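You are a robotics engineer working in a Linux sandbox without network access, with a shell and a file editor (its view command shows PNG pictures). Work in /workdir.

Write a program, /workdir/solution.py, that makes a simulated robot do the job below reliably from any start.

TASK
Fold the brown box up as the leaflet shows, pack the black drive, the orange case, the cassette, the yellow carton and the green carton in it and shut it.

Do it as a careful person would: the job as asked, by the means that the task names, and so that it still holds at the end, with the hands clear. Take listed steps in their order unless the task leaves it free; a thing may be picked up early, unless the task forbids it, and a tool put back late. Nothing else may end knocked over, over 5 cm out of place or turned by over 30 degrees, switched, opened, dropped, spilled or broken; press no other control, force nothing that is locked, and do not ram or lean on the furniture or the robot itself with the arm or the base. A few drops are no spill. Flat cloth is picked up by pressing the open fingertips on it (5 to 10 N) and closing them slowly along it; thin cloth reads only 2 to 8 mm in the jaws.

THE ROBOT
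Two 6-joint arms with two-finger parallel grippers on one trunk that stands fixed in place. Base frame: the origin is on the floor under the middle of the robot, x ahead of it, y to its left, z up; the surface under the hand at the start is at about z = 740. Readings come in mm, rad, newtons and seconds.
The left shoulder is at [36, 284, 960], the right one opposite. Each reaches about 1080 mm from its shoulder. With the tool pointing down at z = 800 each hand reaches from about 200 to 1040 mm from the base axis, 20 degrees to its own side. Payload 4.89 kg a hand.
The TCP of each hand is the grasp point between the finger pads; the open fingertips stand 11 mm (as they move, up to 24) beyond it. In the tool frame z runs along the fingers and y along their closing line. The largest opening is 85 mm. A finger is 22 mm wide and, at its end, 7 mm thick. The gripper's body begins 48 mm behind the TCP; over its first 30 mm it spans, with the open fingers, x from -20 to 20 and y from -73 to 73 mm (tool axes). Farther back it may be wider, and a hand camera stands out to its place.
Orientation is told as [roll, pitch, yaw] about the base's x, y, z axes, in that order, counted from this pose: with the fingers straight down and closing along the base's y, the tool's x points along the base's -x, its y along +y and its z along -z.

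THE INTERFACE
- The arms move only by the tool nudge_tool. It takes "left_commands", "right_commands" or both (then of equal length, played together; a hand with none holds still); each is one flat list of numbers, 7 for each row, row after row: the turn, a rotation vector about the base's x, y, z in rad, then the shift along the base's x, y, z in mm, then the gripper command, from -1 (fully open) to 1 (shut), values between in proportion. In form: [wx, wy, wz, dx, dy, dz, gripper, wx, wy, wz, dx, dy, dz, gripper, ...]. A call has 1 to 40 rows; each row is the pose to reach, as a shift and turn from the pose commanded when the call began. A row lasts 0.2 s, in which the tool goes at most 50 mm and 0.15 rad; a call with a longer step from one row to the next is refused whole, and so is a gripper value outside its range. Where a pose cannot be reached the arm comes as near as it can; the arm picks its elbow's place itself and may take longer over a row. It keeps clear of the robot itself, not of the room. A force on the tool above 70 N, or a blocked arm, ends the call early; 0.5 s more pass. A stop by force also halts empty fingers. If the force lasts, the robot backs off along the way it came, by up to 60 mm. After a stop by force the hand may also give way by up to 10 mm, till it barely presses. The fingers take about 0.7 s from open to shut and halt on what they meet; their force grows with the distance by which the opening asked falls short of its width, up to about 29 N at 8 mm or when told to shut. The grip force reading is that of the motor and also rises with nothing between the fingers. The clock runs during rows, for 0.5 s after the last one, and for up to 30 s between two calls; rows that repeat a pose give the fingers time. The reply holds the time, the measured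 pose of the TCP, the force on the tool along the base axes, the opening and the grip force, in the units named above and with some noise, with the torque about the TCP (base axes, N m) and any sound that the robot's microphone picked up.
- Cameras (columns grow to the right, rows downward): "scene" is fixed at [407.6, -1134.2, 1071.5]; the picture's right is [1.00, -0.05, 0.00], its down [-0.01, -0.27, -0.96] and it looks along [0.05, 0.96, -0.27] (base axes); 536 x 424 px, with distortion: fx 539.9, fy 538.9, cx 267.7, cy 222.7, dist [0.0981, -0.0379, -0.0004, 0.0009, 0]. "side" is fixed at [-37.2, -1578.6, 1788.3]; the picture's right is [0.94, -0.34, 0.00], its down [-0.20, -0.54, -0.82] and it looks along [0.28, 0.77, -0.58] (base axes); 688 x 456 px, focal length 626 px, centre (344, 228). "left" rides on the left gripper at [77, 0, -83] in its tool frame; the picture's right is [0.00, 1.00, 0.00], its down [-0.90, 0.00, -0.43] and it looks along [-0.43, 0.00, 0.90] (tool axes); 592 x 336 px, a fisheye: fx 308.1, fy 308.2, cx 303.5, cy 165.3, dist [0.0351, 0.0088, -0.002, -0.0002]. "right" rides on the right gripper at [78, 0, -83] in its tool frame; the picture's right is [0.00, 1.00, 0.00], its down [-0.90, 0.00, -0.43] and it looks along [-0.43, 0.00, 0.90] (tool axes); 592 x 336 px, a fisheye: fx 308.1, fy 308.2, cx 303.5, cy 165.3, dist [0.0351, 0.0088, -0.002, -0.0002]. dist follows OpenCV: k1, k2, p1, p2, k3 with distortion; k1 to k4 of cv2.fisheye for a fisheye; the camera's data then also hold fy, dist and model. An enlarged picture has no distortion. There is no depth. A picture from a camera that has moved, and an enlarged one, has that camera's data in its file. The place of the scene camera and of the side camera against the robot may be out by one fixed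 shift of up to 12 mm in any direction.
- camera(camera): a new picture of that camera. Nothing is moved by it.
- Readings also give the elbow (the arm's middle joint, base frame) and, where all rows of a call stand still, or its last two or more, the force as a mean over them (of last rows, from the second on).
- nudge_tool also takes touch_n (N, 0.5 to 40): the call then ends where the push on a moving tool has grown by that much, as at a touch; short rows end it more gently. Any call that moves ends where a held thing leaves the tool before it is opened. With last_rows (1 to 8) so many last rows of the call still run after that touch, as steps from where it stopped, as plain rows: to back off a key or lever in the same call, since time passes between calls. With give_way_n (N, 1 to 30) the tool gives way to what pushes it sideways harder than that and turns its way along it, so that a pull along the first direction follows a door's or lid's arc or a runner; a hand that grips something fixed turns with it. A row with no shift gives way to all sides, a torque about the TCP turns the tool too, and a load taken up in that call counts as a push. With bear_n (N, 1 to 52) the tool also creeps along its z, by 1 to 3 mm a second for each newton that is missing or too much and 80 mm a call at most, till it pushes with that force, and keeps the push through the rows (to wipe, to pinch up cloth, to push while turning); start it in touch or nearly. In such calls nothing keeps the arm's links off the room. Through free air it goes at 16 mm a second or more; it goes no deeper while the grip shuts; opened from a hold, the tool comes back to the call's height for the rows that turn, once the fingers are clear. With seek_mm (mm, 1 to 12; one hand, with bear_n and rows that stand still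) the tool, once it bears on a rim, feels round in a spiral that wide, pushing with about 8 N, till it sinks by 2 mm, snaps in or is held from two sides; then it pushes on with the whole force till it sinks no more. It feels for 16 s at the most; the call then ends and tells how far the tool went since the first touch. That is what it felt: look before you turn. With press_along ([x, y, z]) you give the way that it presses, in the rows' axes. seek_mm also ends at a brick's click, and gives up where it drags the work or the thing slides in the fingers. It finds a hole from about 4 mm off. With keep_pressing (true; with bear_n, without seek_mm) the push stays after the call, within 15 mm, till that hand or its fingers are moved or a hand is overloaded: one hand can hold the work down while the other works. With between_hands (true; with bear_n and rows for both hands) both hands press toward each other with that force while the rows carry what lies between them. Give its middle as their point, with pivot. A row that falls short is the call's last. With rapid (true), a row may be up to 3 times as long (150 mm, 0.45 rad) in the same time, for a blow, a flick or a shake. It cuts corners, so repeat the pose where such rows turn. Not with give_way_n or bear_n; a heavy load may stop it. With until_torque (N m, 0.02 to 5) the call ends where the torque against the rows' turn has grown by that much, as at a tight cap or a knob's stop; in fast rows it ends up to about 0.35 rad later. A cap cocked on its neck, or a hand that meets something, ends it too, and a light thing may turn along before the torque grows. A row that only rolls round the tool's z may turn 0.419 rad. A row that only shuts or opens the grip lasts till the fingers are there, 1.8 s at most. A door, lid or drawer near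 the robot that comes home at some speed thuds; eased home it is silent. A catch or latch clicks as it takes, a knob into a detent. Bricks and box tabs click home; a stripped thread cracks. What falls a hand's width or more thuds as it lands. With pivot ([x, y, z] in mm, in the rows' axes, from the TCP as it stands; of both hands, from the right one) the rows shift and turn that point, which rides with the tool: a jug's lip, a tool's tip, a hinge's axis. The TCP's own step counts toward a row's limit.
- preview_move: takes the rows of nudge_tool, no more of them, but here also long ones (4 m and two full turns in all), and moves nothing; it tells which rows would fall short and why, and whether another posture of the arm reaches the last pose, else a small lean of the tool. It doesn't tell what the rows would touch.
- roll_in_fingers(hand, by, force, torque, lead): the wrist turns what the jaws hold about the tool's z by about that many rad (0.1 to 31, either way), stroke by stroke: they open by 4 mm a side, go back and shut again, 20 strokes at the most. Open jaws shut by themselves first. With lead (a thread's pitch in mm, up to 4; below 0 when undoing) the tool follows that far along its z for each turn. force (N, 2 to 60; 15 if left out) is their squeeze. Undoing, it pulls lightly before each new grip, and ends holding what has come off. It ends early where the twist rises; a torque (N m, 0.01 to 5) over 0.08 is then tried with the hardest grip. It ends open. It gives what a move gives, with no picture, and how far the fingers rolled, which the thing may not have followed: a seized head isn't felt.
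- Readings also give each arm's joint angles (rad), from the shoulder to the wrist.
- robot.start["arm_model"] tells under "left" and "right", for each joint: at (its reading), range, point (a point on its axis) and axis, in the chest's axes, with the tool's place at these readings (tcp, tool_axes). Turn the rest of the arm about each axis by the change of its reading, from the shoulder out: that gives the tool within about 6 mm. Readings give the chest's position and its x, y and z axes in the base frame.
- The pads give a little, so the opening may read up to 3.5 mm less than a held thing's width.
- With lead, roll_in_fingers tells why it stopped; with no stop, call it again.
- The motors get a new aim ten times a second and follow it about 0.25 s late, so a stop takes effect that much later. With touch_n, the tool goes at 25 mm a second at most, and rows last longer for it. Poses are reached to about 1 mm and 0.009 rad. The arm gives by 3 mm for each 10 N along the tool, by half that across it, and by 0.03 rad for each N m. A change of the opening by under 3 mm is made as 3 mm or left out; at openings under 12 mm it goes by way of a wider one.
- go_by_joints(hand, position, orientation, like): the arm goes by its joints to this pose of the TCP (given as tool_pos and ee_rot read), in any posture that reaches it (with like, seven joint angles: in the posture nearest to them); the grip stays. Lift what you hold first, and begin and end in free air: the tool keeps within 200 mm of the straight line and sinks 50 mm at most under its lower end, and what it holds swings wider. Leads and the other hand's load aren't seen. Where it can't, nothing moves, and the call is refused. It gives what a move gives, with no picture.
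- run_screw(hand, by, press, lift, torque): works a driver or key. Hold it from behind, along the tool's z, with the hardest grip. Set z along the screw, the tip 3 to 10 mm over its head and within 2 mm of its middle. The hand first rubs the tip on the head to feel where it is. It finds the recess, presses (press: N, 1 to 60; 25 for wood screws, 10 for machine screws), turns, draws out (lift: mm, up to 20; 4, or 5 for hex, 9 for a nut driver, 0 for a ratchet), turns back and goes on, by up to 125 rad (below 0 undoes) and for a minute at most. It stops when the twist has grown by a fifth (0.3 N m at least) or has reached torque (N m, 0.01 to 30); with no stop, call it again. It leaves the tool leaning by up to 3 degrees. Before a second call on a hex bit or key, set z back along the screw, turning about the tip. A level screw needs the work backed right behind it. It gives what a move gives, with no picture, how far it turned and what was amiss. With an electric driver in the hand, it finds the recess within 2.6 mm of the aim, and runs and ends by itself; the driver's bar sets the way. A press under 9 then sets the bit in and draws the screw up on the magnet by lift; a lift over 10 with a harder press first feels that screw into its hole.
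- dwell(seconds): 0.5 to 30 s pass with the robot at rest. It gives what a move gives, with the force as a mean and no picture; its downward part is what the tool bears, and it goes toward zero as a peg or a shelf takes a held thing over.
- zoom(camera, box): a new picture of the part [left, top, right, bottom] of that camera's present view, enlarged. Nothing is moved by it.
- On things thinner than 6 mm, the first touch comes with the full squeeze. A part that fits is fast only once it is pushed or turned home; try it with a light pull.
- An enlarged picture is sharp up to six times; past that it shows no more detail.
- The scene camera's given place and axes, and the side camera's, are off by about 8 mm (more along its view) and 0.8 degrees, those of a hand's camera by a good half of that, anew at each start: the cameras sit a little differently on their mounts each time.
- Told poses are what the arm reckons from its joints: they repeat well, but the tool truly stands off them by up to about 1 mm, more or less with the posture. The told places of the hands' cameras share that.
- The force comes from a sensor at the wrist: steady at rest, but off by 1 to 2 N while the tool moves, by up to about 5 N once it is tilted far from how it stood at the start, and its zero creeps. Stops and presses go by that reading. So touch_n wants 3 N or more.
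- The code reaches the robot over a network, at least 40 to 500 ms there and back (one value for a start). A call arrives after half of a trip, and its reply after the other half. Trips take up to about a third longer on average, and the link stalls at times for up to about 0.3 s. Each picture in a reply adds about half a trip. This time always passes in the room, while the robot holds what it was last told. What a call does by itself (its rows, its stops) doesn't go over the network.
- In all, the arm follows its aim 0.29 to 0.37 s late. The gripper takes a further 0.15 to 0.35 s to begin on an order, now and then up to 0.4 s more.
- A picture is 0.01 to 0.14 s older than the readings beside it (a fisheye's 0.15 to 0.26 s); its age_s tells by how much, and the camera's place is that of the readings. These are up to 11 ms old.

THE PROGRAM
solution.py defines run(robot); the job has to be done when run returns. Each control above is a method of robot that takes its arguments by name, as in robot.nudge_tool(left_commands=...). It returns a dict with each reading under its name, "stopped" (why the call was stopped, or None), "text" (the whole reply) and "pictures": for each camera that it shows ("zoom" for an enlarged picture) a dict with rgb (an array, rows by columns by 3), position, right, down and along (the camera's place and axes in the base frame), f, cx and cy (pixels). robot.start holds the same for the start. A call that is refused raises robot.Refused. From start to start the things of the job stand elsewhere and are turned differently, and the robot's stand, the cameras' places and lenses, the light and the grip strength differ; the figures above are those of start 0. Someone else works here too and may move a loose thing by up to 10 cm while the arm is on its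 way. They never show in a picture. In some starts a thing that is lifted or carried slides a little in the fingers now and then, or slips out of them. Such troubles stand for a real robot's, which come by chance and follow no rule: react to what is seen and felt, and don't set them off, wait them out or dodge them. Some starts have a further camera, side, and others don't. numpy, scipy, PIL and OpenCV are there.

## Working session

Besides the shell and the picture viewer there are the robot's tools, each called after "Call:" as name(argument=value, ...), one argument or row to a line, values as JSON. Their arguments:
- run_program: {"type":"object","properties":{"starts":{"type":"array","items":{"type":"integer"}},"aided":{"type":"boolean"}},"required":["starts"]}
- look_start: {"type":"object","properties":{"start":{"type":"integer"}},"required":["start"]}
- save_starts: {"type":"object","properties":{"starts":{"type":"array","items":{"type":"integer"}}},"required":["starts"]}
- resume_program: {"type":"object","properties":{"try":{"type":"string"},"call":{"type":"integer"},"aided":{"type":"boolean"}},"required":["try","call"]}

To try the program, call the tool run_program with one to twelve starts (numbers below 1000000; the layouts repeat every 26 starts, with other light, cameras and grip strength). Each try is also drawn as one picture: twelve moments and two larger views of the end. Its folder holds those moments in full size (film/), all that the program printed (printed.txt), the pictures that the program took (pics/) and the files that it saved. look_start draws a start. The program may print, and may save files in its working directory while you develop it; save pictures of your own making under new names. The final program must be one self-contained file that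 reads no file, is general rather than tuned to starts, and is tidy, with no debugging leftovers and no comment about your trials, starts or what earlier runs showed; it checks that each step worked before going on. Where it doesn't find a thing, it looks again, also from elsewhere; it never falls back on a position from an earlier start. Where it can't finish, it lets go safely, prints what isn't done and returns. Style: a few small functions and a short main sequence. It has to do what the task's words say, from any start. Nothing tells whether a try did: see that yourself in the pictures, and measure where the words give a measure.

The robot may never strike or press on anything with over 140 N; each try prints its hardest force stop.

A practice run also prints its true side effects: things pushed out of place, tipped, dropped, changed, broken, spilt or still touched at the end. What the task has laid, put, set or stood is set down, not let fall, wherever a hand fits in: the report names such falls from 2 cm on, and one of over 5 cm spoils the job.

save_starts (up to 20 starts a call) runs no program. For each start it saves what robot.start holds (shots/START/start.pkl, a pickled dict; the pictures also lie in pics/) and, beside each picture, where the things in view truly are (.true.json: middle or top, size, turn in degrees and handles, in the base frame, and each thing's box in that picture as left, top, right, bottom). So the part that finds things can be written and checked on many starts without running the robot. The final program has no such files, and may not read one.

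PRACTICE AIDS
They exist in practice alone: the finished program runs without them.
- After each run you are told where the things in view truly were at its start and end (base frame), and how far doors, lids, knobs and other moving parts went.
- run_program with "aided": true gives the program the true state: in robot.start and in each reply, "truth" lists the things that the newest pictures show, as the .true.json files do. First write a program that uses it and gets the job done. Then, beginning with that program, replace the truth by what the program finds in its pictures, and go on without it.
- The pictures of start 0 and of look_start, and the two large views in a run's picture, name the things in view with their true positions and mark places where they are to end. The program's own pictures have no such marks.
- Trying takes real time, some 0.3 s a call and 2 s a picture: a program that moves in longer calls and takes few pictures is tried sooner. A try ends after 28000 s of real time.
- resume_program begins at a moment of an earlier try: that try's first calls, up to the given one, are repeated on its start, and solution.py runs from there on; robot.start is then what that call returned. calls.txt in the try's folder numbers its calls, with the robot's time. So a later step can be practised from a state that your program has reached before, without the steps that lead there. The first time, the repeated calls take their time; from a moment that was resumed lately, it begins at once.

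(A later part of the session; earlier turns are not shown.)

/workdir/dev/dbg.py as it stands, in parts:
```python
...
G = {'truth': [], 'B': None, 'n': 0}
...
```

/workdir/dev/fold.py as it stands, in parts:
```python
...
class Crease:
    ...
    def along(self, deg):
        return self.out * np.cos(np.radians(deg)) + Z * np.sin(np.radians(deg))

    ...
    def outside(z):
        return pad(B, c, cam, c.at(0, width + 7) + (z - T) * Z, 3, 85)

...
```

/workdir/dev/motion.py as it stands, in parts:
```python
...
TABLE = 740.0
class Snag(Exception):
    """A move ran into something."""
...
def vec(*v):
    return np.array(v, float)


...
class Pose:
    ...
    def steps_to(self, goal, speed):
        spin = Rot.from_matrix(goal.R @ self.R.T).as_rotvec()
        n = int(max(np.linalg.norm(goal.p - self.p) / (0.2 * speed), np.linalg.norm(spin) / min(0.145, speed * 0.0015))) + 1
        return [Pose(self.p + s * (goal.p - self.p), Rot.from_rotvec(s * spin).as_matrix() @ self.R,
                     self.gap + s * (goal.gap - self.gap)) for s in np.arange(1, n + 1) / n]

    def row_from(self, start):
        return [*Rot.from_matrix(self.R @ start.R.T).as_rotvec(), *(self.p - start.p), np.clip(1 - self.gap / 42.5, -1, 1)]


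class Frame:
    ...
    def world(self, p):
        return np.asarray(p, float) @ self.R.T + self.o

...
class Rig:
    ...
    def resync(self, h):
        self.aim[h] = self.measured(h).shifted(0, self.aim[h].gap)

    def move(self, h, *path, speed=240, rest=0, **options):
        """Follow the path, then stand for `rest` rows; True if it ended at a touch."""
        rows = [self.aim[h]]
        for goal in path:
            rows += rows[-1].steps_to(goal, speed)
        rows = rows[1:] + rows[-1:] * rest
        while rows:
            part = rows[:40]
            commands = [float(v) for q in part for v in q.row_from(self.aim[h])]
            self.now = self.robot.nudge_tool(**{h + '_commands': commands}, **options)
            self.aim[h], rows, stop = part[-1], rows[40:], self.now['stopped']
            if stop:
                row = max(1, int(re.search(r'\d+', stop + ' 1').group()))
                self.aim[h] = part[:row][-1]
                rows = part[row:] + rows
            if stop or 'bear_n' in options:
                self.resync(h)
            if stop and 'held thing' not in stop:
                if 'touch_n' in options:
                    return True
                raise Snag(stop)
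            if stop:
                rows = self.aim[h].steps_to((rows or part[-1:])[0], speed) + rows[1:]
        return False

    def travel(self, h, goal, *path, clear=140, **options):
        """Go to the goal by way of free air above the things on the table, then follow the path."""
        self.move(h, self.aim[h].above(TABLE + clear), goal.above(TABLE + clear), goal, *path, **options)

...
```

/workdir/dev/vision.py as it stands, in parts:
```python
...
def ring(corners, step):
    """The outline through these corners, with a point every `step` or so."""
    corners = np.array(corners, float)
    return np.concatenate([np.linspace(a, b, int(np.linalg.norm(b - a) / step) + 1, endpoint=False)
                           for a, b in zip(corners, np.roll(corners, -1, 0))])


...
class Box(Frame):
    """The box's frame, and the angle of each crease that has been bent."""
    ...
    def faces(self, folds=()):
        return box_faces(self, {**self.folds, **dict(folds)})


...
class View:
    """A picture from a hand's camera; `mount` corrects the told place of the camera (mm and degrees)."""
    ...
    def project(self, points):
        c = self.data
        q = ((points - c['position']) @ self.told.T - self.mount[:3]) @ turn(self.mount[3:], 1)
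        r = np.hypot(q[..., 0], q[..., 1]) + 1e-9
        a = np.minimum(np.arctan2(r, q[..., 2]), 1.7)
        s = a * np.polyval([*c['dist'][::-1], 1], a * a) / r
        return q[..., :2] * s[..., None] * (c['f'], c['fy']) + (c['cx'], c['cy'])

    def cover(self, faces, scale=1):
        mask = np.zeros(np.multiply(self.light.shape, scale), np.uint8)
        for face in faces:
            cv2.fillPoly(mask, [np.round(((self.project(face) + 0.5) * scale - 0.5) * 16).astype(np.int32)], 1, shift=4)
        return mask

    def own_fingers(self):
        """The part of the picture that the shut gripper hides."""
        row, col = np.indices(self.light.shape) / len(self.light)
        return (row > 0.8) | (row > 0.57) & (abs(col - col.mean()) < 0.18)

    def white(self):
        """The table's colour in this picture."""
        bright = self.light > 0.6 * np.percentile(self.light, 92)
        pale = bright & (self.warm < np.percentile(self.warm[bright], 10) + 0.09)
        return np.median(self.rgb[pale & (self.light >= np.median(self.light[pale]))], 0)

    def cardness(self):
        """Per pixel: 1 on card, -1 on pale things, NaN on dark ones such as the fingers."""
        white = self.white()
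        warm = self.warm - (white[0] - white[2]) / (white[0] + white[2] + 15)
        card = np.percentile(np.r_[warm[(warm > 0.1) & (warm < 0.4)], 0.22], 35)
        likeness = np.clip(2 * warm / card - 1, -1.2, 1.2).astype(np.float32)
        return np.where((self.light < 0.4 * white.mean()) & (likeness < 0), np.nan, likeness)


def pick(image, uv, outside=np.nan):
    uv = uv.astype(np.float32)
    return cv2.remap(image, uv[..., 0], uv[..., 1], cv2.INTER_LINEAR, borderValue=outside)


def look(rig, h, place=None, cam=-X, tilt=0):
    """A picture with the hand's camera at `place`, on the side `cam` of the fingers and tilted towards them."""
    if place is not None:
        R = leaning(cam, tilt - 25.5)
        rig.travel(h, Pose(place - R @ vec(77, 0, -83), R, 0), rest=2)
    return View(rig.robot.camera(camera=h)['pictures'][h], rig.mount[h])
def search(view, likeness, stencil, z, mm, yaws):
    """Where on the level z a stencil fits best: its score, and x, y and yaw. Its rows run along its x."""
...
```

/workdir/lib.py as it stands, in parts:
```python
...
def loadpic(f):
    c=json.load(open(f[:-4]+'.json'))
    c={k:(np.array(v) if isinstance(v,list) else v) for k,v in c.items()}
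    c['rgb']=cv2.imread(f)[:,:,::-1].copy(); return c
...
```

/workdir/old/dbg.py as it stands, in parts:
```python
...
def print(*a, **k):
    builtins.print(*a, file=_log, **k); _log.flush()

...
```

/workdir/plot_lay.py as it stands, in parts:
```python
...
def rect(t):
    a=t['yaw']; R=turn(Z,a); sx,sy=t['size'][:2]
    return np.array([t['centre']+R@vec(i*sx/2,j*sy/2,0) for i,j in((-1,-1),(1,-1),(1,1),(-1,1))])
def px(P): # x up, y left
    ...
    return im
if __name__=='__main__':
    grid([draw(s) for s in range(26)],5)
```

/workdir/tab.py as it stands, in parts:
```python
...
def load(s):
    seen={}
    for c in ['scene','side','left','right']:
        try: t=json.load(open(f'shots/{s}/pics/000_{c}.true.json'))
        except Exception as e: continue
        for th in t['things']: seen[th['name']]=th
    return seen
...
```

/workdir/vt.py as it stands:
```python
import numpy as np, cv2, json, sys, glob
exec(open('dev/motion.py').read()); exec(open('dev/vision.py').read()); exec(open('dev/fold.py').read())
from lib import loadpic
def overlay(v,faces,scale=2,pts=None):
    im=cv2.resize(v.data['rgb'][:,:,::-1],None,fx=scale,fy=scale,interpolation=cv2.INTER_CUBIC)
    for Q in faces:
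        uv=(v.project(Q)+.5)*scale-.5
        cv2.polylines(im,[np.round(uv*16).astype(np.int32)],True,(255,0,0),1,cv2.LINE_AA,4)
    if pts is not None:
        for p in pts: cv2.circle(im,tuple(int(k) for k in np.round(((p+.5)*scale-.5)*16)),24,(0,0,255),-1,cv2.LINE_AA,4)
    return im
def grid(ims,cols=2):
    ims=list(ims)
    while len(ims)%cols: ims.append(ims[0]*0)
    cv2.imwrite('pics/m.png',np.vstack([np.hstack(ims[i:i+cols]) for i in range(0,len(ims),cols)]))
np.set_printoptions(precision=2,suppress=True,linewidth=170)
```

```bash
cd /workdir
grep -h "STOP" runs/0*/log.txt | sed 's/[0-9.-]\+/N/g' | sort | uniq -c | sort -rn | head -8; ls runs/025_start1/pics; for s in 2 4 6 17; do grep -h "^survey\|make_room\|SEE" runs/026_start$s/log.txt | cut -c1-300 | head -7; done
python3 - <<'E'
exec(open('vt.py').read())
import glob
fs=[sorted(glob.glob(f'runs/025_start{s}/pics/*_left.png'))[0] for s in (1,2,8,25)]
print(fs)
for s in (1,2,8,25): print([ (f[-12:],loadpic(f)['position'].round()) for f in sorted(glob.glob(f'runs/025_start{s}/pics/*_left.png'))])
E
```

```text
      3 touch t=N R tip[N, N, N] F[N, N, N] gN  STOP N (right hand): the force on the tool changed by as much as 
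      2 touch t=N L tip[N, N, N] F[N, N, N] gN rfe=N lfe=N rs=N ls=N STOP N (left hand): the force on the tool changed by as much as w
      2 touch t=N L tip[N, N, N] F[N, N, N] gN R tip[N, N, N] F[N, N, N] gN STOP stopped in row N (right hand): the force on the tool changed by as much as was asked; the 
      2     STOP stopped in row N (left hand): the held thing left the tool; the commanded pose is now the measured one
      1 up t=N R tip[N, N, N] F[N, N, N] gN flap=N lid=N bw=N STOP N (left hand): the arm was blocked (hand on the other arm); 
      1 touch t=N R tip[N, N, N] F[N, N, N] gN lbe=N rbe=N ls=N rs=N STOP N (right hand): the force on the tool changed by as much as 
      1 touch t=N L tip[N, N, N] F[N, N, N] gN lfe=N rfe=N rs=N ls=N lbe=N STOP N (left hand): the force on the tool changed by as much as w
      1 touch t=N L tip[N, N, N] F[N, N, N] gN R tip[N, N, N] F[N, N, N] gN STOP stopped in row N (right hand): the force on the tool changed by as much as was asked; the
000_left.json
000_left.png
000_right.json
000_right.png
000_scene.json
000_scene.png
000_side.json
000_side.png
003_left.json
003_left.png
006_right.json
006_right.png
008_right.json
008_right.png
survey 0.9853603603603603 {'left': array([ 0.1, -1.2,  3.2,  0.1,  0.1,  0.3]), 'right': array([ 2.9,  1.4,  5.6, -0. , -0.3, -0.1])} [np.float64(-5.0), np.float64(9.0), np.float64(80.0), np.float64(31.0)]
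  SEE#20  at [ 421.1 -126.1] -20.5 err [ 0.2 -0.  -0.5] 
#21 39s make_room R [  0.2 -60.    8.3] F[ 0.7  0.3 -0.2] g85 
#22 42s make_room R [  0.4 -60.2   2.7] F[-1.  -0.4  7.2] g85 
#23 43s make_room R [-24.8 -59.9   2.2] F[ 4.7 -0.6  8.6] g85 
#24 44s make_room R [-26.7 -60.7  39. ] F[ 0.8  0.4 -1.6] g85 
  SEE#26 1.00 [] at [ 403.3 -118.3] -20.4 err [-0.6 -0.5 -0.4] 
survey 0.9886877828054299 {'left': array([ 2.4, -0.3, -1.3,  0. , -0.6, -0.4]), 'right': array([-0.5, -0.1,  3.8, -0.2,  0.2, -0.6])} [np.float64(-1.0), np.float64(49.0), np.float64(80.0), np.float64(41.0)]
  SEE#20  at [ 348.8 -161. ] 10.0 err [-0.2 -0.   0. ] 
#21 42s make_room R [  0.2 -60.    8.5] F[-0.1 -0.2  0. ] g85 
#22 44s make_room R [  0.3 -59.6   2.7] F[-1.4 -0.2  7.2] g85 
#23 46s make_room R [ 13.3 -59.6   2.2] F[-3.4 -0.5  6.3] g85 
#24 47s make_room R [ 13.2 -59.6  40.7] F[-0.1  0.1 -0.5] g85 
  SEE#26 0.99 [] at [ 358.8 -160.1] 9.9 err [ 0.6 -1.2 -0.1] 
survey 0.9795180722891567 {'left': array([ 1.4, -2.8,  7.1, -0.1, -0. ,  0. ]), 'right': array([ 3. ,  2.9,  2.9, -0.4,  0.2, -0.2])} [np.float64(-3.0), np.float64(53.0), np.float64(11.0), np.float64(80.0)]
  SEE#20  at [ 517.5 -313.7] -33.5 err [0.3 0.5 0.5] 
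#21 42s make_room R [  0.2 -59.7   8.9] F[ 0.  -0.2  0.1] g85 
#22 45s make_room R [  0.3 -60.    2.1] F[-1.1 -1.1  7.1] g85 
#23 47s make_room R [ 17.  -43.6   1.8] F[-3.7 -2.4  9.7] g85 
#24 48s make_room R [ 17.7 -43.7  38.9] F[ 0.2 -0.2 -0.3] g85 
  SEE#26 0.98 [] at [ 532.  -313.2] -33.8 err [0.4 1.2 0.2] 
survey 0.9794372294372294 {'left': array([ 0.8, -1.3, -0.6, -0. , -0.2,  0.6]), 'right': array([ 2.2,  2.1,  1.3, -0. ,  0.2, -0.2])} [np.float64(21.0), np.float64(-9.0), np.float64(80.0), np.float64(19.0)]
  SEE#20  at [ 441.6 -281.1] 18.7 err [ 0.8  0.7 -0.3] 
#21 45s make_room R [  0.1 -59.8   8.3] F[-1.2 -0.5  0.2] g85 
#22 48s make_room R [ -0.  -59.9   2.3] F[-1.7  0.2  7.1] g85 
#23 50s make_room R [-30.3 -68.6   2.3] F[2.2 0.8 7.9] g85 
#24 52s make_room R [-32.1 -68.9  39.3] F[-0.2 -0.3 -0.7] g85 
  SEE#26 0.99 [] at [ 421.4 -293.8] 18.9 err [ 0.7  1.  -0.1] 
['runs/025_start1/pics/000_left.png', 'runs/025_start2/pics/000_left.png', 'runs/025_start8/pics/000_left.png', 'runs/025_start25/pics/000_left.png']
[('000_left.png', array([ 597.,  387., 1068.])), ('003_left.png', array([ 440.,  201., 1200.]))]
[('000_left.png', array([ 595.,  375., 1147.])), ('003_left.png', array([ 440.,  200., 1200.]))]
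[('000_left.png', array([ 618.,  384., 1126.])), ('003_left.png', array([ 440.,  200., 1200.]))]
[('000_left.png', array([ 534.,  235., 1093.])), ('003_left.png', array([ 440.,  200., 1200.]))]
```

```bash
cd /workdir && python3 - <<'E'
exec(open('vt.py').read())
ims=[cv2.imread(f'runs/025_start{s}/pics/003_left.png') for s in (1,2,8,25)]
ims+=[cv2.imread(sorted(glob.glob(f'runs/026_start{s}/pics/*_right.png'))[1]) for s in (2,4,6,17)]
grid(ims,2)
E
```

```text
(no output)
```

View /workdir/pics/m.png

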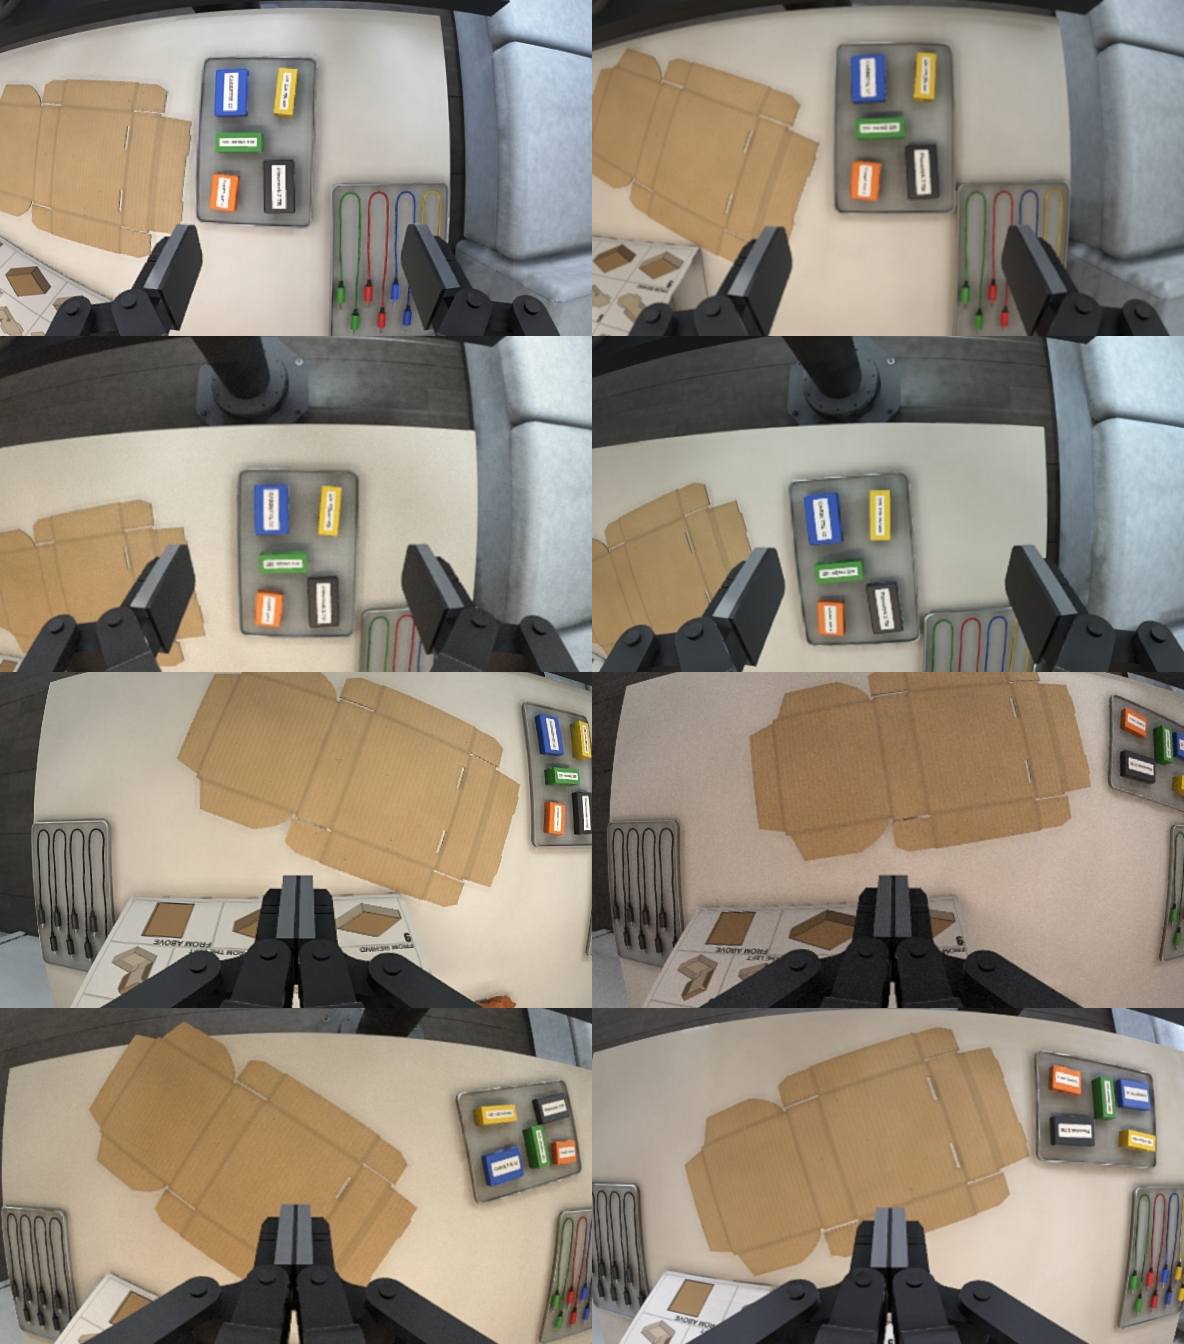

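```bash
cd /workdir && cat > t_map.py <<'E'
exec(open('vt.py').read())
import re,pickle
def survey_views(d):
    L=open(d+'/log.txt').read()
    m=re.search(r"survey \S+ (\{.*\})",L); mount=eval(m.group(1).replace('array','np.array'))
    m=re.search(r"SEE#(\d+)\s+at \[\s*(\S+)\s+(\S+)\s*\] (\S+)",L); n=int(m.group(1)); B=Box(*map(float,m.groups()[1:]))
    fs=[f for f in sorted(glob.glob(d+'/pics/0*.png')) if 0<int(f.split('/')[-1][:3])<=n]
    return B,[View(loadpic(f),mount['left' if 'left' in f else 'right']) for f in fs]
def count_map(B,views):
    grid_=np.dstack(np.broadcast_arrays(np.arange(100,900,3.)[:,None],np.arange(-800,400,3.),TABLE))
    hit=0;seen=0
    for view in views:
        rough = cv2.morphologyEx(view.light, cv2.MORPH_GRADIENT, np.ones((3, 3))) / view.white().mean()
        rough[view.own_fingers() | (cv2.dilate(view.cover(B.faces()), np.ones((13, 13))) > 0)] = np.nan
        r=pick(rough, view.project(grid_))
        hit=hit+(r>0.12); seen=seen+np.isfinite(r)
    return hit,seen
if __name__=='__main__':
  ims=[]
  for d in sys.argv[1:]:
    B,views=survey_views(d)
    hit,seen=count_map(B,views)
    im=np.dstack([np.where(seen>0,255,150)]*3).astype(np.uint8)
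    im[hit==1]=(0,160,255); im[hit>1]=(0,0,0)
    for f in B.faces(): cv2.polylines(im,[np.round((f[:,1::-1]-(-800,100))/3).astype(np.int32)],True,(255,0,0))
    ims.append(cv2.resize(im[::-1,::-1],None,fx=1.5,fy=1.5,interpolation=cv2.INTER_NEAREST))
  grid(ims,2)
E
python3 t_map.py runs/026_start{2,4,6,17}
```

```text
(no output)
```

View /workdir/pics/m.png

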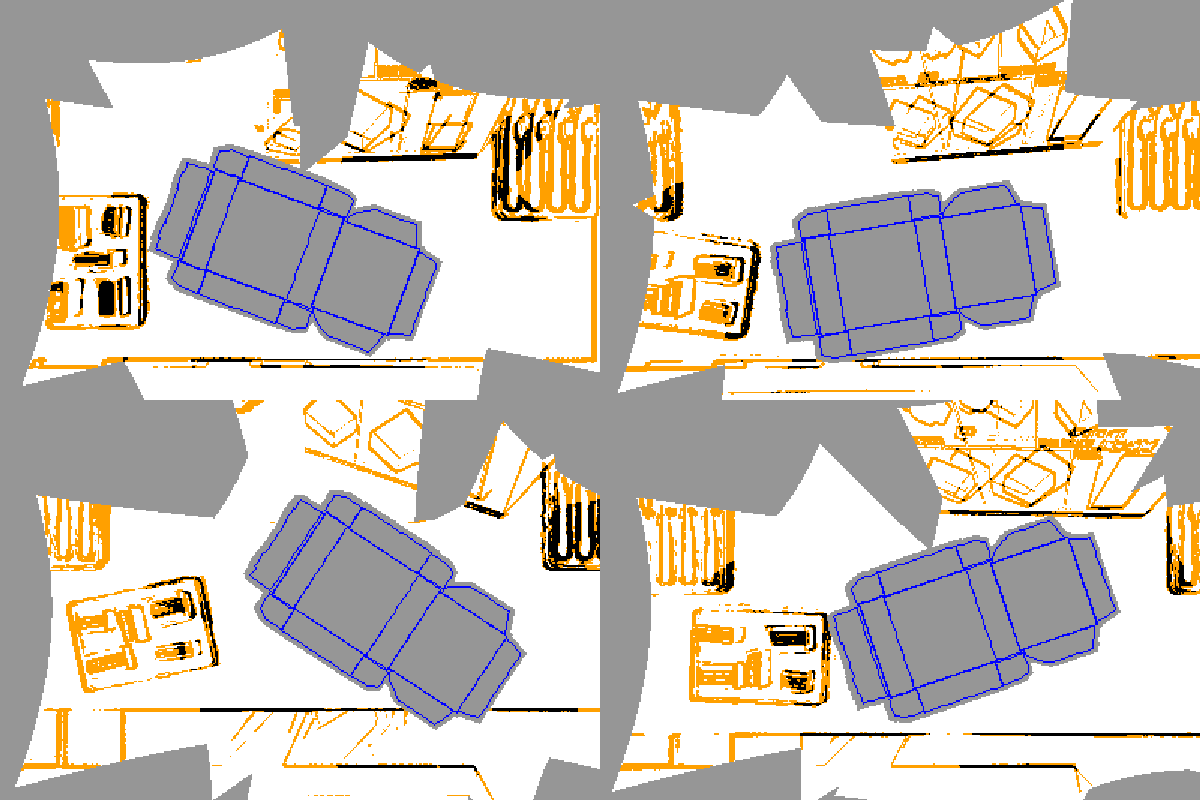

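```bash
cd /workdir && python3 - <<'E'
import re
s=open('dev/motion.py').read()
a=s.index('    def move(self, h, *path'); b=s.index('    def travel(')
s=s[:a]+'''    def move(self, h, *path, speed=240, rest=0, **options):
        """Follow the path as nearly as the arm can, then stand for `rest` rows; True if it ended at a touch."""
        rows = [self.aim[h]]
        for goal in path:
            rows += rows[-1].steps_to(goal, speed)
        rows = rows[1:] + rows[-1:] * rest
        for _ in range(12):
            commands = [float(v) for q in rows[:40] for v in q.row_from(self.aim[h])]
            self.now = self.robot.nudge_tool(**{h + '_commands': commands}, **options)
            stop = self.now['stopped']
            cut = re.search(r'(stopped in|arm can:) row (\\d+)', f"{stop} {self.now['text']}")
            played = int(cut[2]) if cut else 40
            self.aim[h], rows = rows[:played][-1], rows[played:]
            if cut or 'bear_n' in options:
                self.resync(h)
            if stop and 'held thing' not in stop:
                if 'touch_n' in options:
                    return True
                raise Snag(stop)
            if not rows:
                return False
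            rows = self.aim[h].steps_to(rows[0], speed) + rows[1:]
        raise Snag('out of reach')

'''+s[b:]
open('dev/motion.py','w').write(s)
s=open('dev/vision.py').read()
s=s.replace('''        return np.where((self.light < 0.4 * white.mean()) & (likeness < 0), np.nan, likeness)
''','''        return np.where((self.light < 0.4 * white.mean()) & (likeness < 0), np.nan, likeness)

    def likeness(self, colour):
        """Per pixel: 1 where it has this colour (shares of red, green and blue, or None for black), else -1."""
        rgb = self.rgb / self.white()
        tint = (rgb + 0.02) / (rgb + 0.02).sum(2, keepdims=True) - 1 / 3
        if colour is None:
            match = (0.62 - rgb.max(2)) / 0.25 - 5 * np.linalg.norm(tint, axis=2) + 0.15
        else:
            way = vec(*colour) - 1 / 3
            match = (tint @ way - 1.5 * np.linalg.norm(np.cross(tint, way), axis=2)) / (way @ way)
        return np.clip(2 * match - 1, -1, 1).astype(np.float32)
''')
open('dev/vision.py','w').write(s)
E
cat > dev/pack.py <<'E'

# ---------------------------------------------------------------- packing

class Thing:
    """Something to pack: its size, its colour, its place in the box (x, y, yaw) and the axis it is gripped along."""

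    def __init__(self, name, size, colour, slot, grip):
        self.name, self.size, self.colour, self.slot, self.grip = name, vec(*size), colour, slot, grip

    def faces(self, frame):
        foot = vec((-1, -1, 0), (1, -1, 0), (1, 1, 0), (-1, 1, 0)) * self.size / 2
        top = foot + self.size * Z
        sides = [(foot[i - 1], foot[i], top[i], top[i - 1]) for i in range(4)]
        return [frame.world(ring(face, 5)) for face in (top, *sides)]

    def stencil(self, mm):
        """Positive round the label on its top and negative just outside the top."""
        x, y = abs(np.mgrid[-22:23, -22:23]) * mm
        out = np.maximum(x - self.size[0] / 2, y - self.size[1] / 2)
        border, around = (out < 0) & (out > -7), (out > 4) & (out < 12)
        return (0.5 * border / border.sum() - 0.5 * around / around.sum()).astype(np.float32)


THINGS = (
    Thing('black drive', (78, 46, 17), None, (-45, 13, 0), Y),
    Thing('orange case', (54, 40, 17), (0.55, 0.30, 0.15), (-36, -45, 90), Y),
    Thing('cassette', (72, 50, 17), (0.18, 0.27, 0.55), (43, -2, 0), Y),
    Thing('yellow carton', (68, 27, 27), (0.47, 0.40, 0.13), (35, -52, 0), X),
    Thing('green carton', (68, 27, 27), (0.27, 0.48, 0.25), (35, 51, 0), X),
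)


def spot_thing(view, thing):
    """The thing's frame if the picture shows it."""
    likeness = view.likeness(thing.colour)
    score, place = search(view, likeness, thing.stencil(2.5), TABLE + 3 + thing.size[2], 2.5, range(0, 180, 6))
    p, share = fit([view], [likeness], lambda p: thing.faces(Frame(*p)), [*place, TABLE + 3.5], [4, 4, 5, 0.5], (7, 4, 3))
    return Frame(*p) if score > 0.55 and share > 0.55 else None
E
cat > t_item.py <<'E'
exec(open('vt.py').read()); exec(open('dev/pack.py').read())
from tab import load
import time
_s,_f=search,fit; G={}
def search(*a): r=_s(*a); G['s']=r[0]; return r
def fit(*a): r=_f(*a); G['f']=r[1]; return r
ims=[]
for s,f in [(s,f'runs/025_start{s}/pics/003_left.png') for s in (1,2,8,25)]+[(s,sorted(glob.glob(f'runs/026_start{s}/pics/*_right.png'))[1]) for s in (2,4,6,17)]+[(s,f'shots/{s}/pics/000_left.png') for s in range(26)]:
    v=View(loadpic(f),np.zeros(6)); tr=load(s); out=[]; faces=[]
    for th in THINGS:
        F=spot_thing(v,th); t=tr.get(th.name)
        uv=v.project(np.array(t['centre'])); vis=20<uv[0]<570 and 20<uv[1]<316
        if F: out.append(f"{G['s']:.2f}/{G['f']:.2f} e{np.linalg.norm(F.o[:2]-t['centre'][:2]):3.0f} {(F.yaw-t['yaw']+180)%180-90:3.0f}"); faces+=th.faces(F)
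        else: out.append(f"{G['s']:.2f}/{G['f']:.2f} {'MISSED  ' if vis else '--      '}")
    print(s,' | '.join(out)); ims.append(overlay(v,faces,1))
E
python3 t_item.py
```

```text
1 0.76/0.96 e  3   0 | 0.74/1.00 e  2   0 | 0.73/0.89 e  4   0 | 0.68/1.00 e  4  -1 | 0.68/1.00 e  3  -0
2 0.80/0.95 e  1   1 | 0.72/1.00 e  1   1 | 0.70/1.00 e  2  -1 | 0.63/1.00 e  1   1 | 0.61/1.00 e  1   0
8 0.67/0.96 e  9   0 | 0.68/0.93 e  8   0 | 0.67/0.99 e  9   0 | 0.67/1.00 e  9   0 | 0.56/1.00 e  8   0
25 0.60/0.95 e  7   1 | 0.71/0.90 e  4   1 | 0.63/0.92 e  8   0 | 0.67/0.92 e 10   0 | 0.42/0.94 MISSED  
2 0.45/0.45 --       | 0.50/0.45 MISSED   | 0.61/0.94 e 10   0 | 0.74/0.47 --       | 0.54/0.47 MISSED  
4 0.51/0.68 MISSED   | 0.64/0.72 e  1   3 | 0.37/0.29 --       | 0.40/0.26 --       | 0.79/0.47 MISSED  
6 0.60/0.46 MISSED   | 0.60/0.83 e  6  -1 | 0.76/0.95 e  6  -0 | 0.54/0.74 MISSED   | 0.65/0.49 MISSED  
17 0.56/0.78 e227  -2 | 0.61/0.80 e  3   1 | 0.58/0.83 e  2   1 | 0.56/0.55 MISSED   | 0.55/0.42 MISSED  
0 0.60/0.55 --       | 0.44/0.23 --       | 0.23/0.30 --       | 0.36/0.36 --       | 0.34/0.51 --      
1 0.61/0.64 e608  31 | 0.41/0.17 --       | 0.21/0.40 --       | 0.37/0.30 --       | 0.29/0.37 --      
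2 0.53/0.49 --       | 0.45/0.26 --       | 0.19/0.16 --       | 0.35/0.44 --       | 0.27/0.29 --      
3 0.61/0.52 --       | 0.59/0.91 e  4  -1 | 0.18/0.00 --       | 0.36/0.31 --       | 0.23/0.33 --      
4 0.63/0.52 --       | 0.37/0.17 --       | 0.20/0.19 --       | 0.50/0.96 --       | 0.27/0.31 --      
5 0.49/0.50 --       | 0.41/0.28 --       | 0.47/1.00 --       | 0.59/1.00 e  8   0 | 0.25/0.31 --      
6 0.53/0.27 --       | 0.36/0.35 --       | 0.34/0.68 --       | 0.33/0.33 --       | 0.22/0.37 --      
7 0.61/0.81 e  2  -1 | 0.78/1.00 e  4  -0 | 0.68/1.00 e  1  -0 | 0.62/0.95 e  2  -0 | 0.62/0.98 e  1  -1
8 0.55/0.49 --       | 0.74/0.84 e  7   1 | 0.18/0.24 --       | 0.36/0.38 --       | 0.26/0.41 --      
9 0.66/0.87 e  3   0 | 0.74/0.80 e  4   1 | 0.31/0.94 --       | 0.40/0.45 --       | 0.63/0.71 e  4  -2
10 0.61/0.62 e558  22 | 0.37/0.45 --       | 0.61/0.80 e  4   0 | 0.59/0.98 e  6  -0 | 0.32/0.36 --      
11 0.52/0.37 MISSED   | 0.70/0.96 e  5   0 | 0.62/0.83 e  7   1 | 0.48/1.00 MISSED   | 0.47/0.91 MISSED  
12 0.60/0.53 --       | 0.43/0.33 --       | 0.20/0.22 --       | 0.37/0.31 --       | 0.29/0.39 --      
13 0.50/0.53 --       | 0.51/0.93 MISSED   | 0.18/0.00 --       | 0.34/0.43 --       | 0.25/0.35 --      
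14 0.63/0.59 e556 -45 | 0.41/0.42 --       | 0.19/0.17 --       | 0.34/0.33 --       | 0.26/0.41 --      
15 0.60/0.53 --       | 0.55/0.57 --       | 0.72/1.00 e  9   0 | 0.71/1.00 e 10   0 | 0.34/0.37 --      
16 0.63/0.55 --       | 0.39/0.22 --       | 0.20/0.19 --       | 0.38/0.44 --       | 0.29/0.40 --      
17 0.58/0.49 --       | 0.40/0.48 --       | 0.17/0.00 --       | 0.35/0.33 --       | 0.27/0.35 --      
18 0.77/0.68 e  7   0 | 0.63/0.70 e  9   1 | 0.19/0.15 --       | 0.35/0.28 --       | 0.36/0.91 --      
19 0.57/0.49 --       | 0.68/0.86 e  5   0 | 0.25/0.28 --       | 0.37/0.39 --       | 0.35/0.40 --      
20 0.56/0.32 --       | 0.73/0.88 e  5  -0 | 0.17/0.00 --       | 0.34/0.31 --       | 0.25/0.33 --      
21 0.66/0.76 e  4  -1 | 0.73/1.00 e  4  -1 | 0.26/1.00 --       | 0.32/0.17 --       | 0.70/1.00 e  2   1
22 0.61/0.59 e558 -66 | 0.36/0.11 --       | 0.19/0.20 --       | 0.35/0.34 --       | 0.26/0.31 --      
23 0.62/0.55 e531  24 | 0.40/0.15 --       | 0.20/0.40 --       | 0.37/0.46 --       | 0.29/0.43 --      
24 0.62/0.56 e360  73 | 0.40/0.22 --       | 0.23/0.34 --       | 0.39/0.49 --       | 0.35/0.49 --      
25 0.66/0.88 e 11   0 | 0.78/0.97 e  9   1 | 0.20/0.64 --       | 0.28/0.14 --       | 0.61/0.97 e 12   1
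```

```bash
cd /workdir && python3 - <<'E'
s=open('dev/pack.py').read()
s=s.replace('''        """Positive round the label on its top and negative just outside the top."""''','''        """Positive on the border of its top, negative on the white label and just outside."""''')
s=s.replace('''        border, around = (out < 0) & (out > -7), (out > 4) & (out < 12)
        return (0.5 * border / border.sum() - 0.5 * around / around.sum()).astype(np.float32)''','''        zones = (out < 0) & (out > -6), (out > 6) & (out < 14), (y < 5) & (out < -11)
        return sum(w * zone / zone.sum() for w, zone in zip((0.5, -0.35, -0.15), zones)).astype(np.float32)''')
s=s.replace("search(view, likeness, thing","search(view, cv2.dilate(likeness, None), thing").replace("score > 0.55 and share > 0.55","score > 0.55 and share > 0.65")
open('dev/pack.py','w').write(s)
E
python3 t_item.py | cut -c1-130
```

```text
1 0.89/0.96 e  3   0 | 0.81/1.00 e  2   0 | 0.83/0.90 e  4   0 | 0.78/1.00 e  4  -1 | 0.84/1.00 e  3  -0
2 0.93/0.95 e  1   1 | 0.80/1.00 e  1   1 | 0.82/1.00 e  2  -1 | 0.75/1.00 e  1   1 | 0.81/1.00 e  1   0
8 0.79/0.96 e  9   0 | 0.75/0.93 e  8   0 | 0.78/0.99 e  9   0 | 0.80/1.00 e  9   0 | 0.70/1.00 e  8   0
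25 0.72/0.95 e  7   1 | 0.77/0.90 e  4   1 | 0.74/0.92 e  8   0 | 0.80/0.92 e 10   0 | 0.56/0.94 e  7   0
2 0.61/0.43 --       | 0.61/0.94 e  8   0 | 0.68/0.96 e 10   1 | 0.49/0.44 --       | 0.55/0.86 MISSED  
4 0.65/0.69 e  1  -1 | 0.71/0.76 e  2   3 | 0.35/0.26 --       | 0.29/0.24 --       | 0.57/0.44 MISSED  
6 0.59/0.40 MISSED   | 0.64/0.84 e  5  -1 | 0.83/0.93 e  6  -0 | 0.61/0.92 e  5  -0 | 0.48/0.49 MISSED  
17 0.57/0.48 MISSED   | 0.70/0.80 e  3   1 | 0.61/0.83 e  2   1 | 0.59/0.89 e  2   0 | 0.38/0.52 MISSED  
0 0.52/0.45 --       | 0.32/0.23 --       | 0.28/0.20 --       | 0.48/0.45 --       | 0.46/0.46 --      
1 0.52/0.38 --       | 0.31/0.17 --       | 0.23/0.19 --       | 0.48/0.44 --       | 0.37/0.38 --      
2 0.53/0.39 --       | 0.33/0.27 --       | 0.23/0.22 --       | 0.40/0.41 --       | 0.33/0.28 --      
3 0.52/0.88 --       | 0.71/0.87 e  4   1 | 0.20/0.16 --       | 0.35/0.36 --       | 0.29/0.34 --      
4 0.53/0.45 --       | 0.28/0.14 --       | 0.25/0.23 --       | 0.63/0.96 e  3   0 | 0.35/0.26 --      
5 0.47/0.39 --       | 0.28/0.25 --       | 0.60/1.00 e  8  -0 | 0.74/1.00 e  8   0 | 0.32/0.29 --      
6 0.50/0.44 --       | 0.26/0.33 --       | 0.47/0.68 --       | 0.32/0.24 --       | 0.29/0.37 --      
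7 0.75/0.81 e  2  -1 | 0.82/1.00 e  4  -0 | 0.79/1.00 e  1  -0 | 0.72/0.95 e  2  -0 | 0.79/0.98 e  1  -1
8 0.62/0.97 e  6   0 | 0.79/0.81 e  7   1 | 0.23/0.13 --       | 0.40/0.38 --       | 0.33/0.41 --      
9 0.79/0.87 e  3   0 | 0.80/0.80 e  4   1 | 0.29/0.91 --       | 0.49/0.52 --       | 0.82/0.71 e  4  -2
10 0.52/0.45 --       | 0.29/0.07 --       | 0.70/0.80 e  4   0 | 0.72/0.98 e  6  -0 | 0.41/0.44 --      
11 0.60/0.50 MISSED   | 0.77/0.97 e  5   0 | 0.75/0.83 e  7   1 | 0.60/1.00 e  6   0 | 0.63/0.92 e  7   2
12 0.52/0.45 --       | 0.47/0.82 --       | 0.25/0.17 --       | 0.43/0.27 --       | 0.38/0.36 --      
13 0.59/0.97 e  9  -1 | 0.63/0.93 e 11   1 | 0.23/0.24 --       | 0.40/0.27 --       | 0.32/0.35 --      
14 0.53/0.45 --       | 0.31/0.46 --       | 0.23/0.16 --       | 0.39/0.25 --       | 0.33/0.42 --      
15 0.52/0.37 --       | 0.41/0.58 --       | 0.81/1.00 e  9   0 | 0.84/1.00 e 10   0 | 0.44/0.36 --      
16 0.54/0.44 --       | 0.28/0.15 --       | 0.23/0.20 --       | 0.44/0.56 --       | 0.34/0.37 --      
17 0.54/0.38 --       | 0.29/0.49 --       | 0.23/0.17 --       | 0.33/0.31 --       | 0.33/0.35 --      
18 0.88/0.68 e  7   0 | 0.70/0.70 e  9   1 | 0.23/0.12 --       | 0.39/0.23 --       | 0.53/0.91 --      
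19 0.59/0.69 e  4   0 | 0.78/0.86 e  5   0 | 0.29/0.17 --       | 0.44/0.44 --       | 0.43/0.39 --      
20 0.60/1.00 e  4  -1 | 0.80/0.88 e  5  -0 | 0.19/0.20 --       | 0.31/0.32 --       | 0.31/0.36 --      
21 0.79/0.76 e  4  -1 | 0.81/1.00 e  4  -1 | 0.25/0.17 --       | 0.36/0.17 --       | 0.87/1.00 e  2   1
22 0.52/0.37 --       | 0.28/0.10 --       | 0.23/0.20 --       | 0.41/0.35 --       | 0.32/0.31 --      
23 0.51/0.45 --       | 0.30/0.14 --       | 0.24/0.16 --       | 0.47/0.68 --       | 0.37/0.43 --      
24 0.51/0.37 --       | 0.30/0.23 --       | 0.26/0.17 --       | 0.53/0.60 --       | 0.46/0.55 --      
25 0.79/0.88 e 11   0 | 0.83/0.97 e  9   1 | 0.24/0.13 --       | 0.33/0.14 --       | 0.80/0.97 e 12   1
```

```bash
cd /workdir && grep -n "def pose" -A8 old/motion.py; grep -n "def leaning" -A4 old/*.py; grep -n "class Crease" -A14 old/fold.py; cut -c1-200 runs/024_start7/log.txt | tail -32; python3 - <<'E'
from tab import load
import numpy as np
for s in range(26):
    t=load(s); r={n[:3]:np.hypot(t[n]['centre'][0]-60,t[n]['centre'][1]-420) for n in ('black drive','orange case','cassette','yellow carton','green carton') if n in t}
    if min(r.values())<330: print(s,{k:round(v) for k,v in r.items()})
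E
```

```text
111:    def pose(self, p, R, gap=0.0, at=(0, 0, 0)):
112-        """The pose that puts the point `at` (tool axes, from the middle of the fingertips) at p."""
113-        return Pose(self.world(p - R @ (vec(*at) + Z * tip_len(gap))), self.R @ R, gap)
old/fold.py:23:def leaning(h, deg):
old/fold.py-24-    return axes(-Z * np.cos(np.radians(deg)) - own(h) * np.sin(np.radians(deg)), own(h))
old/fold.py-25-
old/fold.py-26-
old/fold.py-27-def hold(rig, B, h, x, y, lean=20, force=35):
5:class Crease:
6-    """A fold line through o; the panel points along `out` when flat and folds towards `up`."""
7-
8-    def __init__(self, o, out, up):
9-        self.o, self.out, self.up = vec(*o), out, up
10-        self.axis = np.cross(out, up)
11-
12-    def along(self, deg):
13-        return self.out * np.cos(np.radians(deg)) + self.up * np.sin(np.radians(deg))
14-
15-    def at(self, deg, r, off=0.0):
16-        return self.o + r * self.along(deg) + off * self.along(deg - 90)
17-
18-
19-def own(h):
up t=390.8 R tip[0.3, -91.5, 227.5] F[-2.5, 1.2, 0.0] g2.8 flap=48 lid=9 bw=78 STOP 5 (left hand): the arm was blocked (hand on the other arm); 
down t=393.7 R tip[-0.2, -260.3, 144.6] F[-0.3, 2.5, -1.2] g2.8 flap=50 lid=1
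open t=395.4 R tip[-0.0, -261.0, 145.4] F[-0.3, 0.3, 0.0] g50.4 flap=49
free t=396.7 R tip[-0.2, -260.9, 195.2] F[-0.0, 0.1, -0.7] g50.4 flap=49 bw=28
  shot rest flap=49 | box [581.0, -145.0, 741.0] 177.0 tilt 0
stop t=403.2 L tip[54.6, 98.2, 30.1] F[0.3, -0.2, -0.9] g0.0 flap=49 rlw=92 llw=92
under t=407.7 R tip[55.2, -282.3, 31.6] F[1.7, 0.1, -0.1] g0.0 flap=49 llw=92 rlw=92
lid (55, 0, 45) t=410.2 L tip[54.8, 98.1, 30.2] F[0.3, -0.1, -1.3] g0.0 R tip[55.0, -206.1, 149.4] F[1.7, -0.4, -0.9] g0.0 flap=49 llw=92 lid=3 rlw=92
lid (90, 0, 30) t=412.7 L tip[54.8, 98.2, 30.3] F[0.7, 0.7, -1.1] g0.0 R tip[55.3, -98.4, 187.7] F[1.3, -0.9, -0.7] g0.0 flap=49 llw=92 lid=8 rlw=92
lid (90, 30, 28) t=414.4 L tip[54.7, 98.3, 30.3] F[0.9, 0.5, -1.0] g0.0 R tip[55.5, -28.3, 169.9] F[1.4, -0.8, 0.8] g0.0 flap=49 llw=92 lid=28 rlw=92
lid (90, 50, 25) t=416.3 L tip[54.8, 98.3, 30.3] F[0.8, 0.3, -1.0] g0.0 R tip[54.9, 9.5, 138.9] F[0.8, -0.9, 0.1] g0.0 llw=92 lid=49 flap=49
  shot lid50 llw=92 lid=49 flap=49 | box [582.0, -146.0, 742.0] 178.0 tilt 1
lid 70 t=422.3 L tip[-34.9, 149.7, 149.8] F[0.1, -0.5, -0.2] g84.9 R tip[55.1, 33.8, 97.3] F[0.9, -0.3, 1.0] g0.0 llw=92 lid=68 flap=49 bw=90
  shot lid70 llw=92 lid=68 flap=49 bw=90 | box [583.0, -139.0, 741.0] -179.0 tilt 0
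on lid t=424.9 L tip[-34.8, 69.0, 94.4] F[0.8, -0.9, 1.0] g85.0 R tip[55.2, 23.7, 96.9] F[0.9, -0.0, -0.1] g0.0 flap=49 llw=92 lid=69 rlw=92
right off t=426.2 L tip[-34.9, 69.5, 94.3] F[1.1, -0.4, 1.2] g85.0 R tip[55.4, 4.4, 136.8] F[0.7, 0.3, -1.3] g0.0 flap=49 lid=69 rlw=92 llw=92
stop t=429.6 R tip[-34.4, -99.7, 36.8] F[0.1, -0.2, -0.3] g0.0 flap=49 bw=90 lid=68 rlw=92
  shot V flap=49 bw=90 lid=68 rlw=92 | box [583.0, -136.0, 741.0] -180.0 tilt 0
flap 46 t=431.9 L tip[-35.3, 55.3, 84.4] F[0.1, 2.6, 1.9] g85.0 R tip[-34.7, -100.7, 36.9] F[0.1, -2.9, -0.4] g0.0 flap=57 bw=88 lid=71 rlw=92
flap 66 t=433.8 L tip[-34.8, 48.4, 81.9] F[0.0, 1.6, 1.9] g76.4 R tip[-34.7, -100.2, 36.9] F[0.3, -2.2, -0.6] g0.0 flap=80 bw=88 lid=70 rlw=92
flap 90 t=435.7 L tip[-34.9, 39.0, 79.5] F[-0.4, 0.8, 2.2] g59.6 R tip[-34.7, -100.0, 36.8] F[0.4, -1.0, -0.4] g0.0 flap=109 bw=88 lid=70 rlw=92
  shot bent flap=109 bw=88 lid=70 rlw=92 | box [584.0, -139.0, 741.0] -180.0 tilt 0
theta 16 t=438.4 L tip[-34.6, 42.3, 77.0] F[-0.7, 2.3, 6.2] g64.9 R tip[-34.7, -100.3, 36.8] F[0.6, -2.2, -0.6] g0.0 flap=100 bw=88 lid=72 rlw=92
theta 12 t=440.4 L tip[-35.7, 44.9, 69.8] F[1.7, 0.4, 1.0] g59.1 R tip[-34.8, -100.4, 36.7] F[-0.0, -0.8, -0.5] g0.0 flap=98 bw=88 lid=78 rlw=92 STOP 4 (left hand): the held thing left the tool; the c
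theta 8 t=441.9 L tip[-35.4, 46.4, 65.8] F[1.2, 1.0, 2.4] g57.5 R tip[-34.7, -100.7, 36.8] F[0.4, -1.1, -0.5] g0.0 bw=87 flap=92 lid=84 rlw=92 STOP 4 (left hand): the held thing left the tool; the com
  shot in bw=87 flap=92 lid=84 rlw=92 | box [583.0, -139.0, 741.0] -179.0 tilt 0
opened t=444.2 L tip[-35.1, 56.7, 67.5] F[0.5, -0.5, 0.3] g76.8 R tip[-34.7, -100.7, 36.8] F[0.0, 0.4, -0.4] g0.0 flap=92 bw=87 lid=85 rlw=92
lifted t=446.3 L tip[-35.0, 56.7, 107.9] F[0.0, 0.1, -0.5] g76.8 R tip[-34.7, -100.7, 36.7] F[0.0, 0.1, -0.5] g0.0 bw=87 flap=92 lid=85
  shot free bw=87 flap=92 lid=85 | box [583.0, -136.0, 741.0] -180.0 tilt 0
pressed t=452.2 L tip[0.1, 55.4, 53.7] F[0.9, -0.4, 1.3] g0.0 R tip[-34.7, -100.7, 36.8] F[0.5, 0.2, -0.6] g0.0 flap=87 bw=88 lid=93
done t=457.2 L tip[-0.1, 54.9, 130.1] F[0.9, -0.1, -0.7] g0.0 R tip[-34.6, -160.6, 156.2] F[0.4, 0.2, -0.8] g0.0 lid=93 flap=87 rlw=91 llw=91
  snap end lid=93 flap=87 rlw=91 llw=91 | box [583.0, -136.0, 741.0] -180.0 tilt 0
2 {'bla': 428, 'ora': 478, 'cas': 359, 'yel': 305, 'gre': 405}
3 {'bla': 428, 'ora': 478, 'cas': 359, 'yel': 305, 'gre': 405}
4 {'bla': 408, 'ora': 349, 'cas': 279, 'yel': 359, 'gre': 325}
16 {'bla': 275, 'ora': 351, 'cas': 407, 'yel': 342, 'gre': 354}
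22 {'bla': 434, 'ora': 387, 'cas': 286, 'yel': 359, 'gre': 348}
24 {'bla': 402, 'ora': 373, 'cas': 244, 'yel': 301, 'gre': 318}
```

```bash
cd /workdir && python3 - <<'E'
from tab import load
import numpy as np
for s in range(26):
    t=load(s)
    for n in ('black drive','orange case','cassette','yellow carton','green carton'):
        if n not in t: print(s,n,'?'); continue
        c=np.array(t[n]['centre'][:2]); d=c-(60,420); r=np.hypot(*d); a=np.radians(t[n]['yaw']+90)
        if r<310 or c[0]<300: print(s,n,c,round(r),'long axis vs radial',round(np.degrees(np.arccos(abs(d@(np.cos(a),np.sin(a)))/r))))
E
```

```text
2 yellow carton [310. 245.] 305 long axis vs radial 31
3 yellow carton [310. 245.] 305 long axis vs radial 31
4 orange case [283. 152.] 349 long axis vs radial 54
4 cassette [311. 299.] 279 long axis vs radial 71
16 black drive [296. 279.] 275 long axis vs radial 68
16 yellow carton [263. 145.] 342 long axis vs radial 52
22 cassette [304. 270.] 286 long axis vs radial 54
24 orange case [286. 123.] 373 long axis vs radial 27
24 cassette [252. 269.] 244 long axis vs radial 35
24 yellow carton [332. 290.] 301 long axis vs radial 53
24 green carton [289. 200.] 318 long axis vs radial 61
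```

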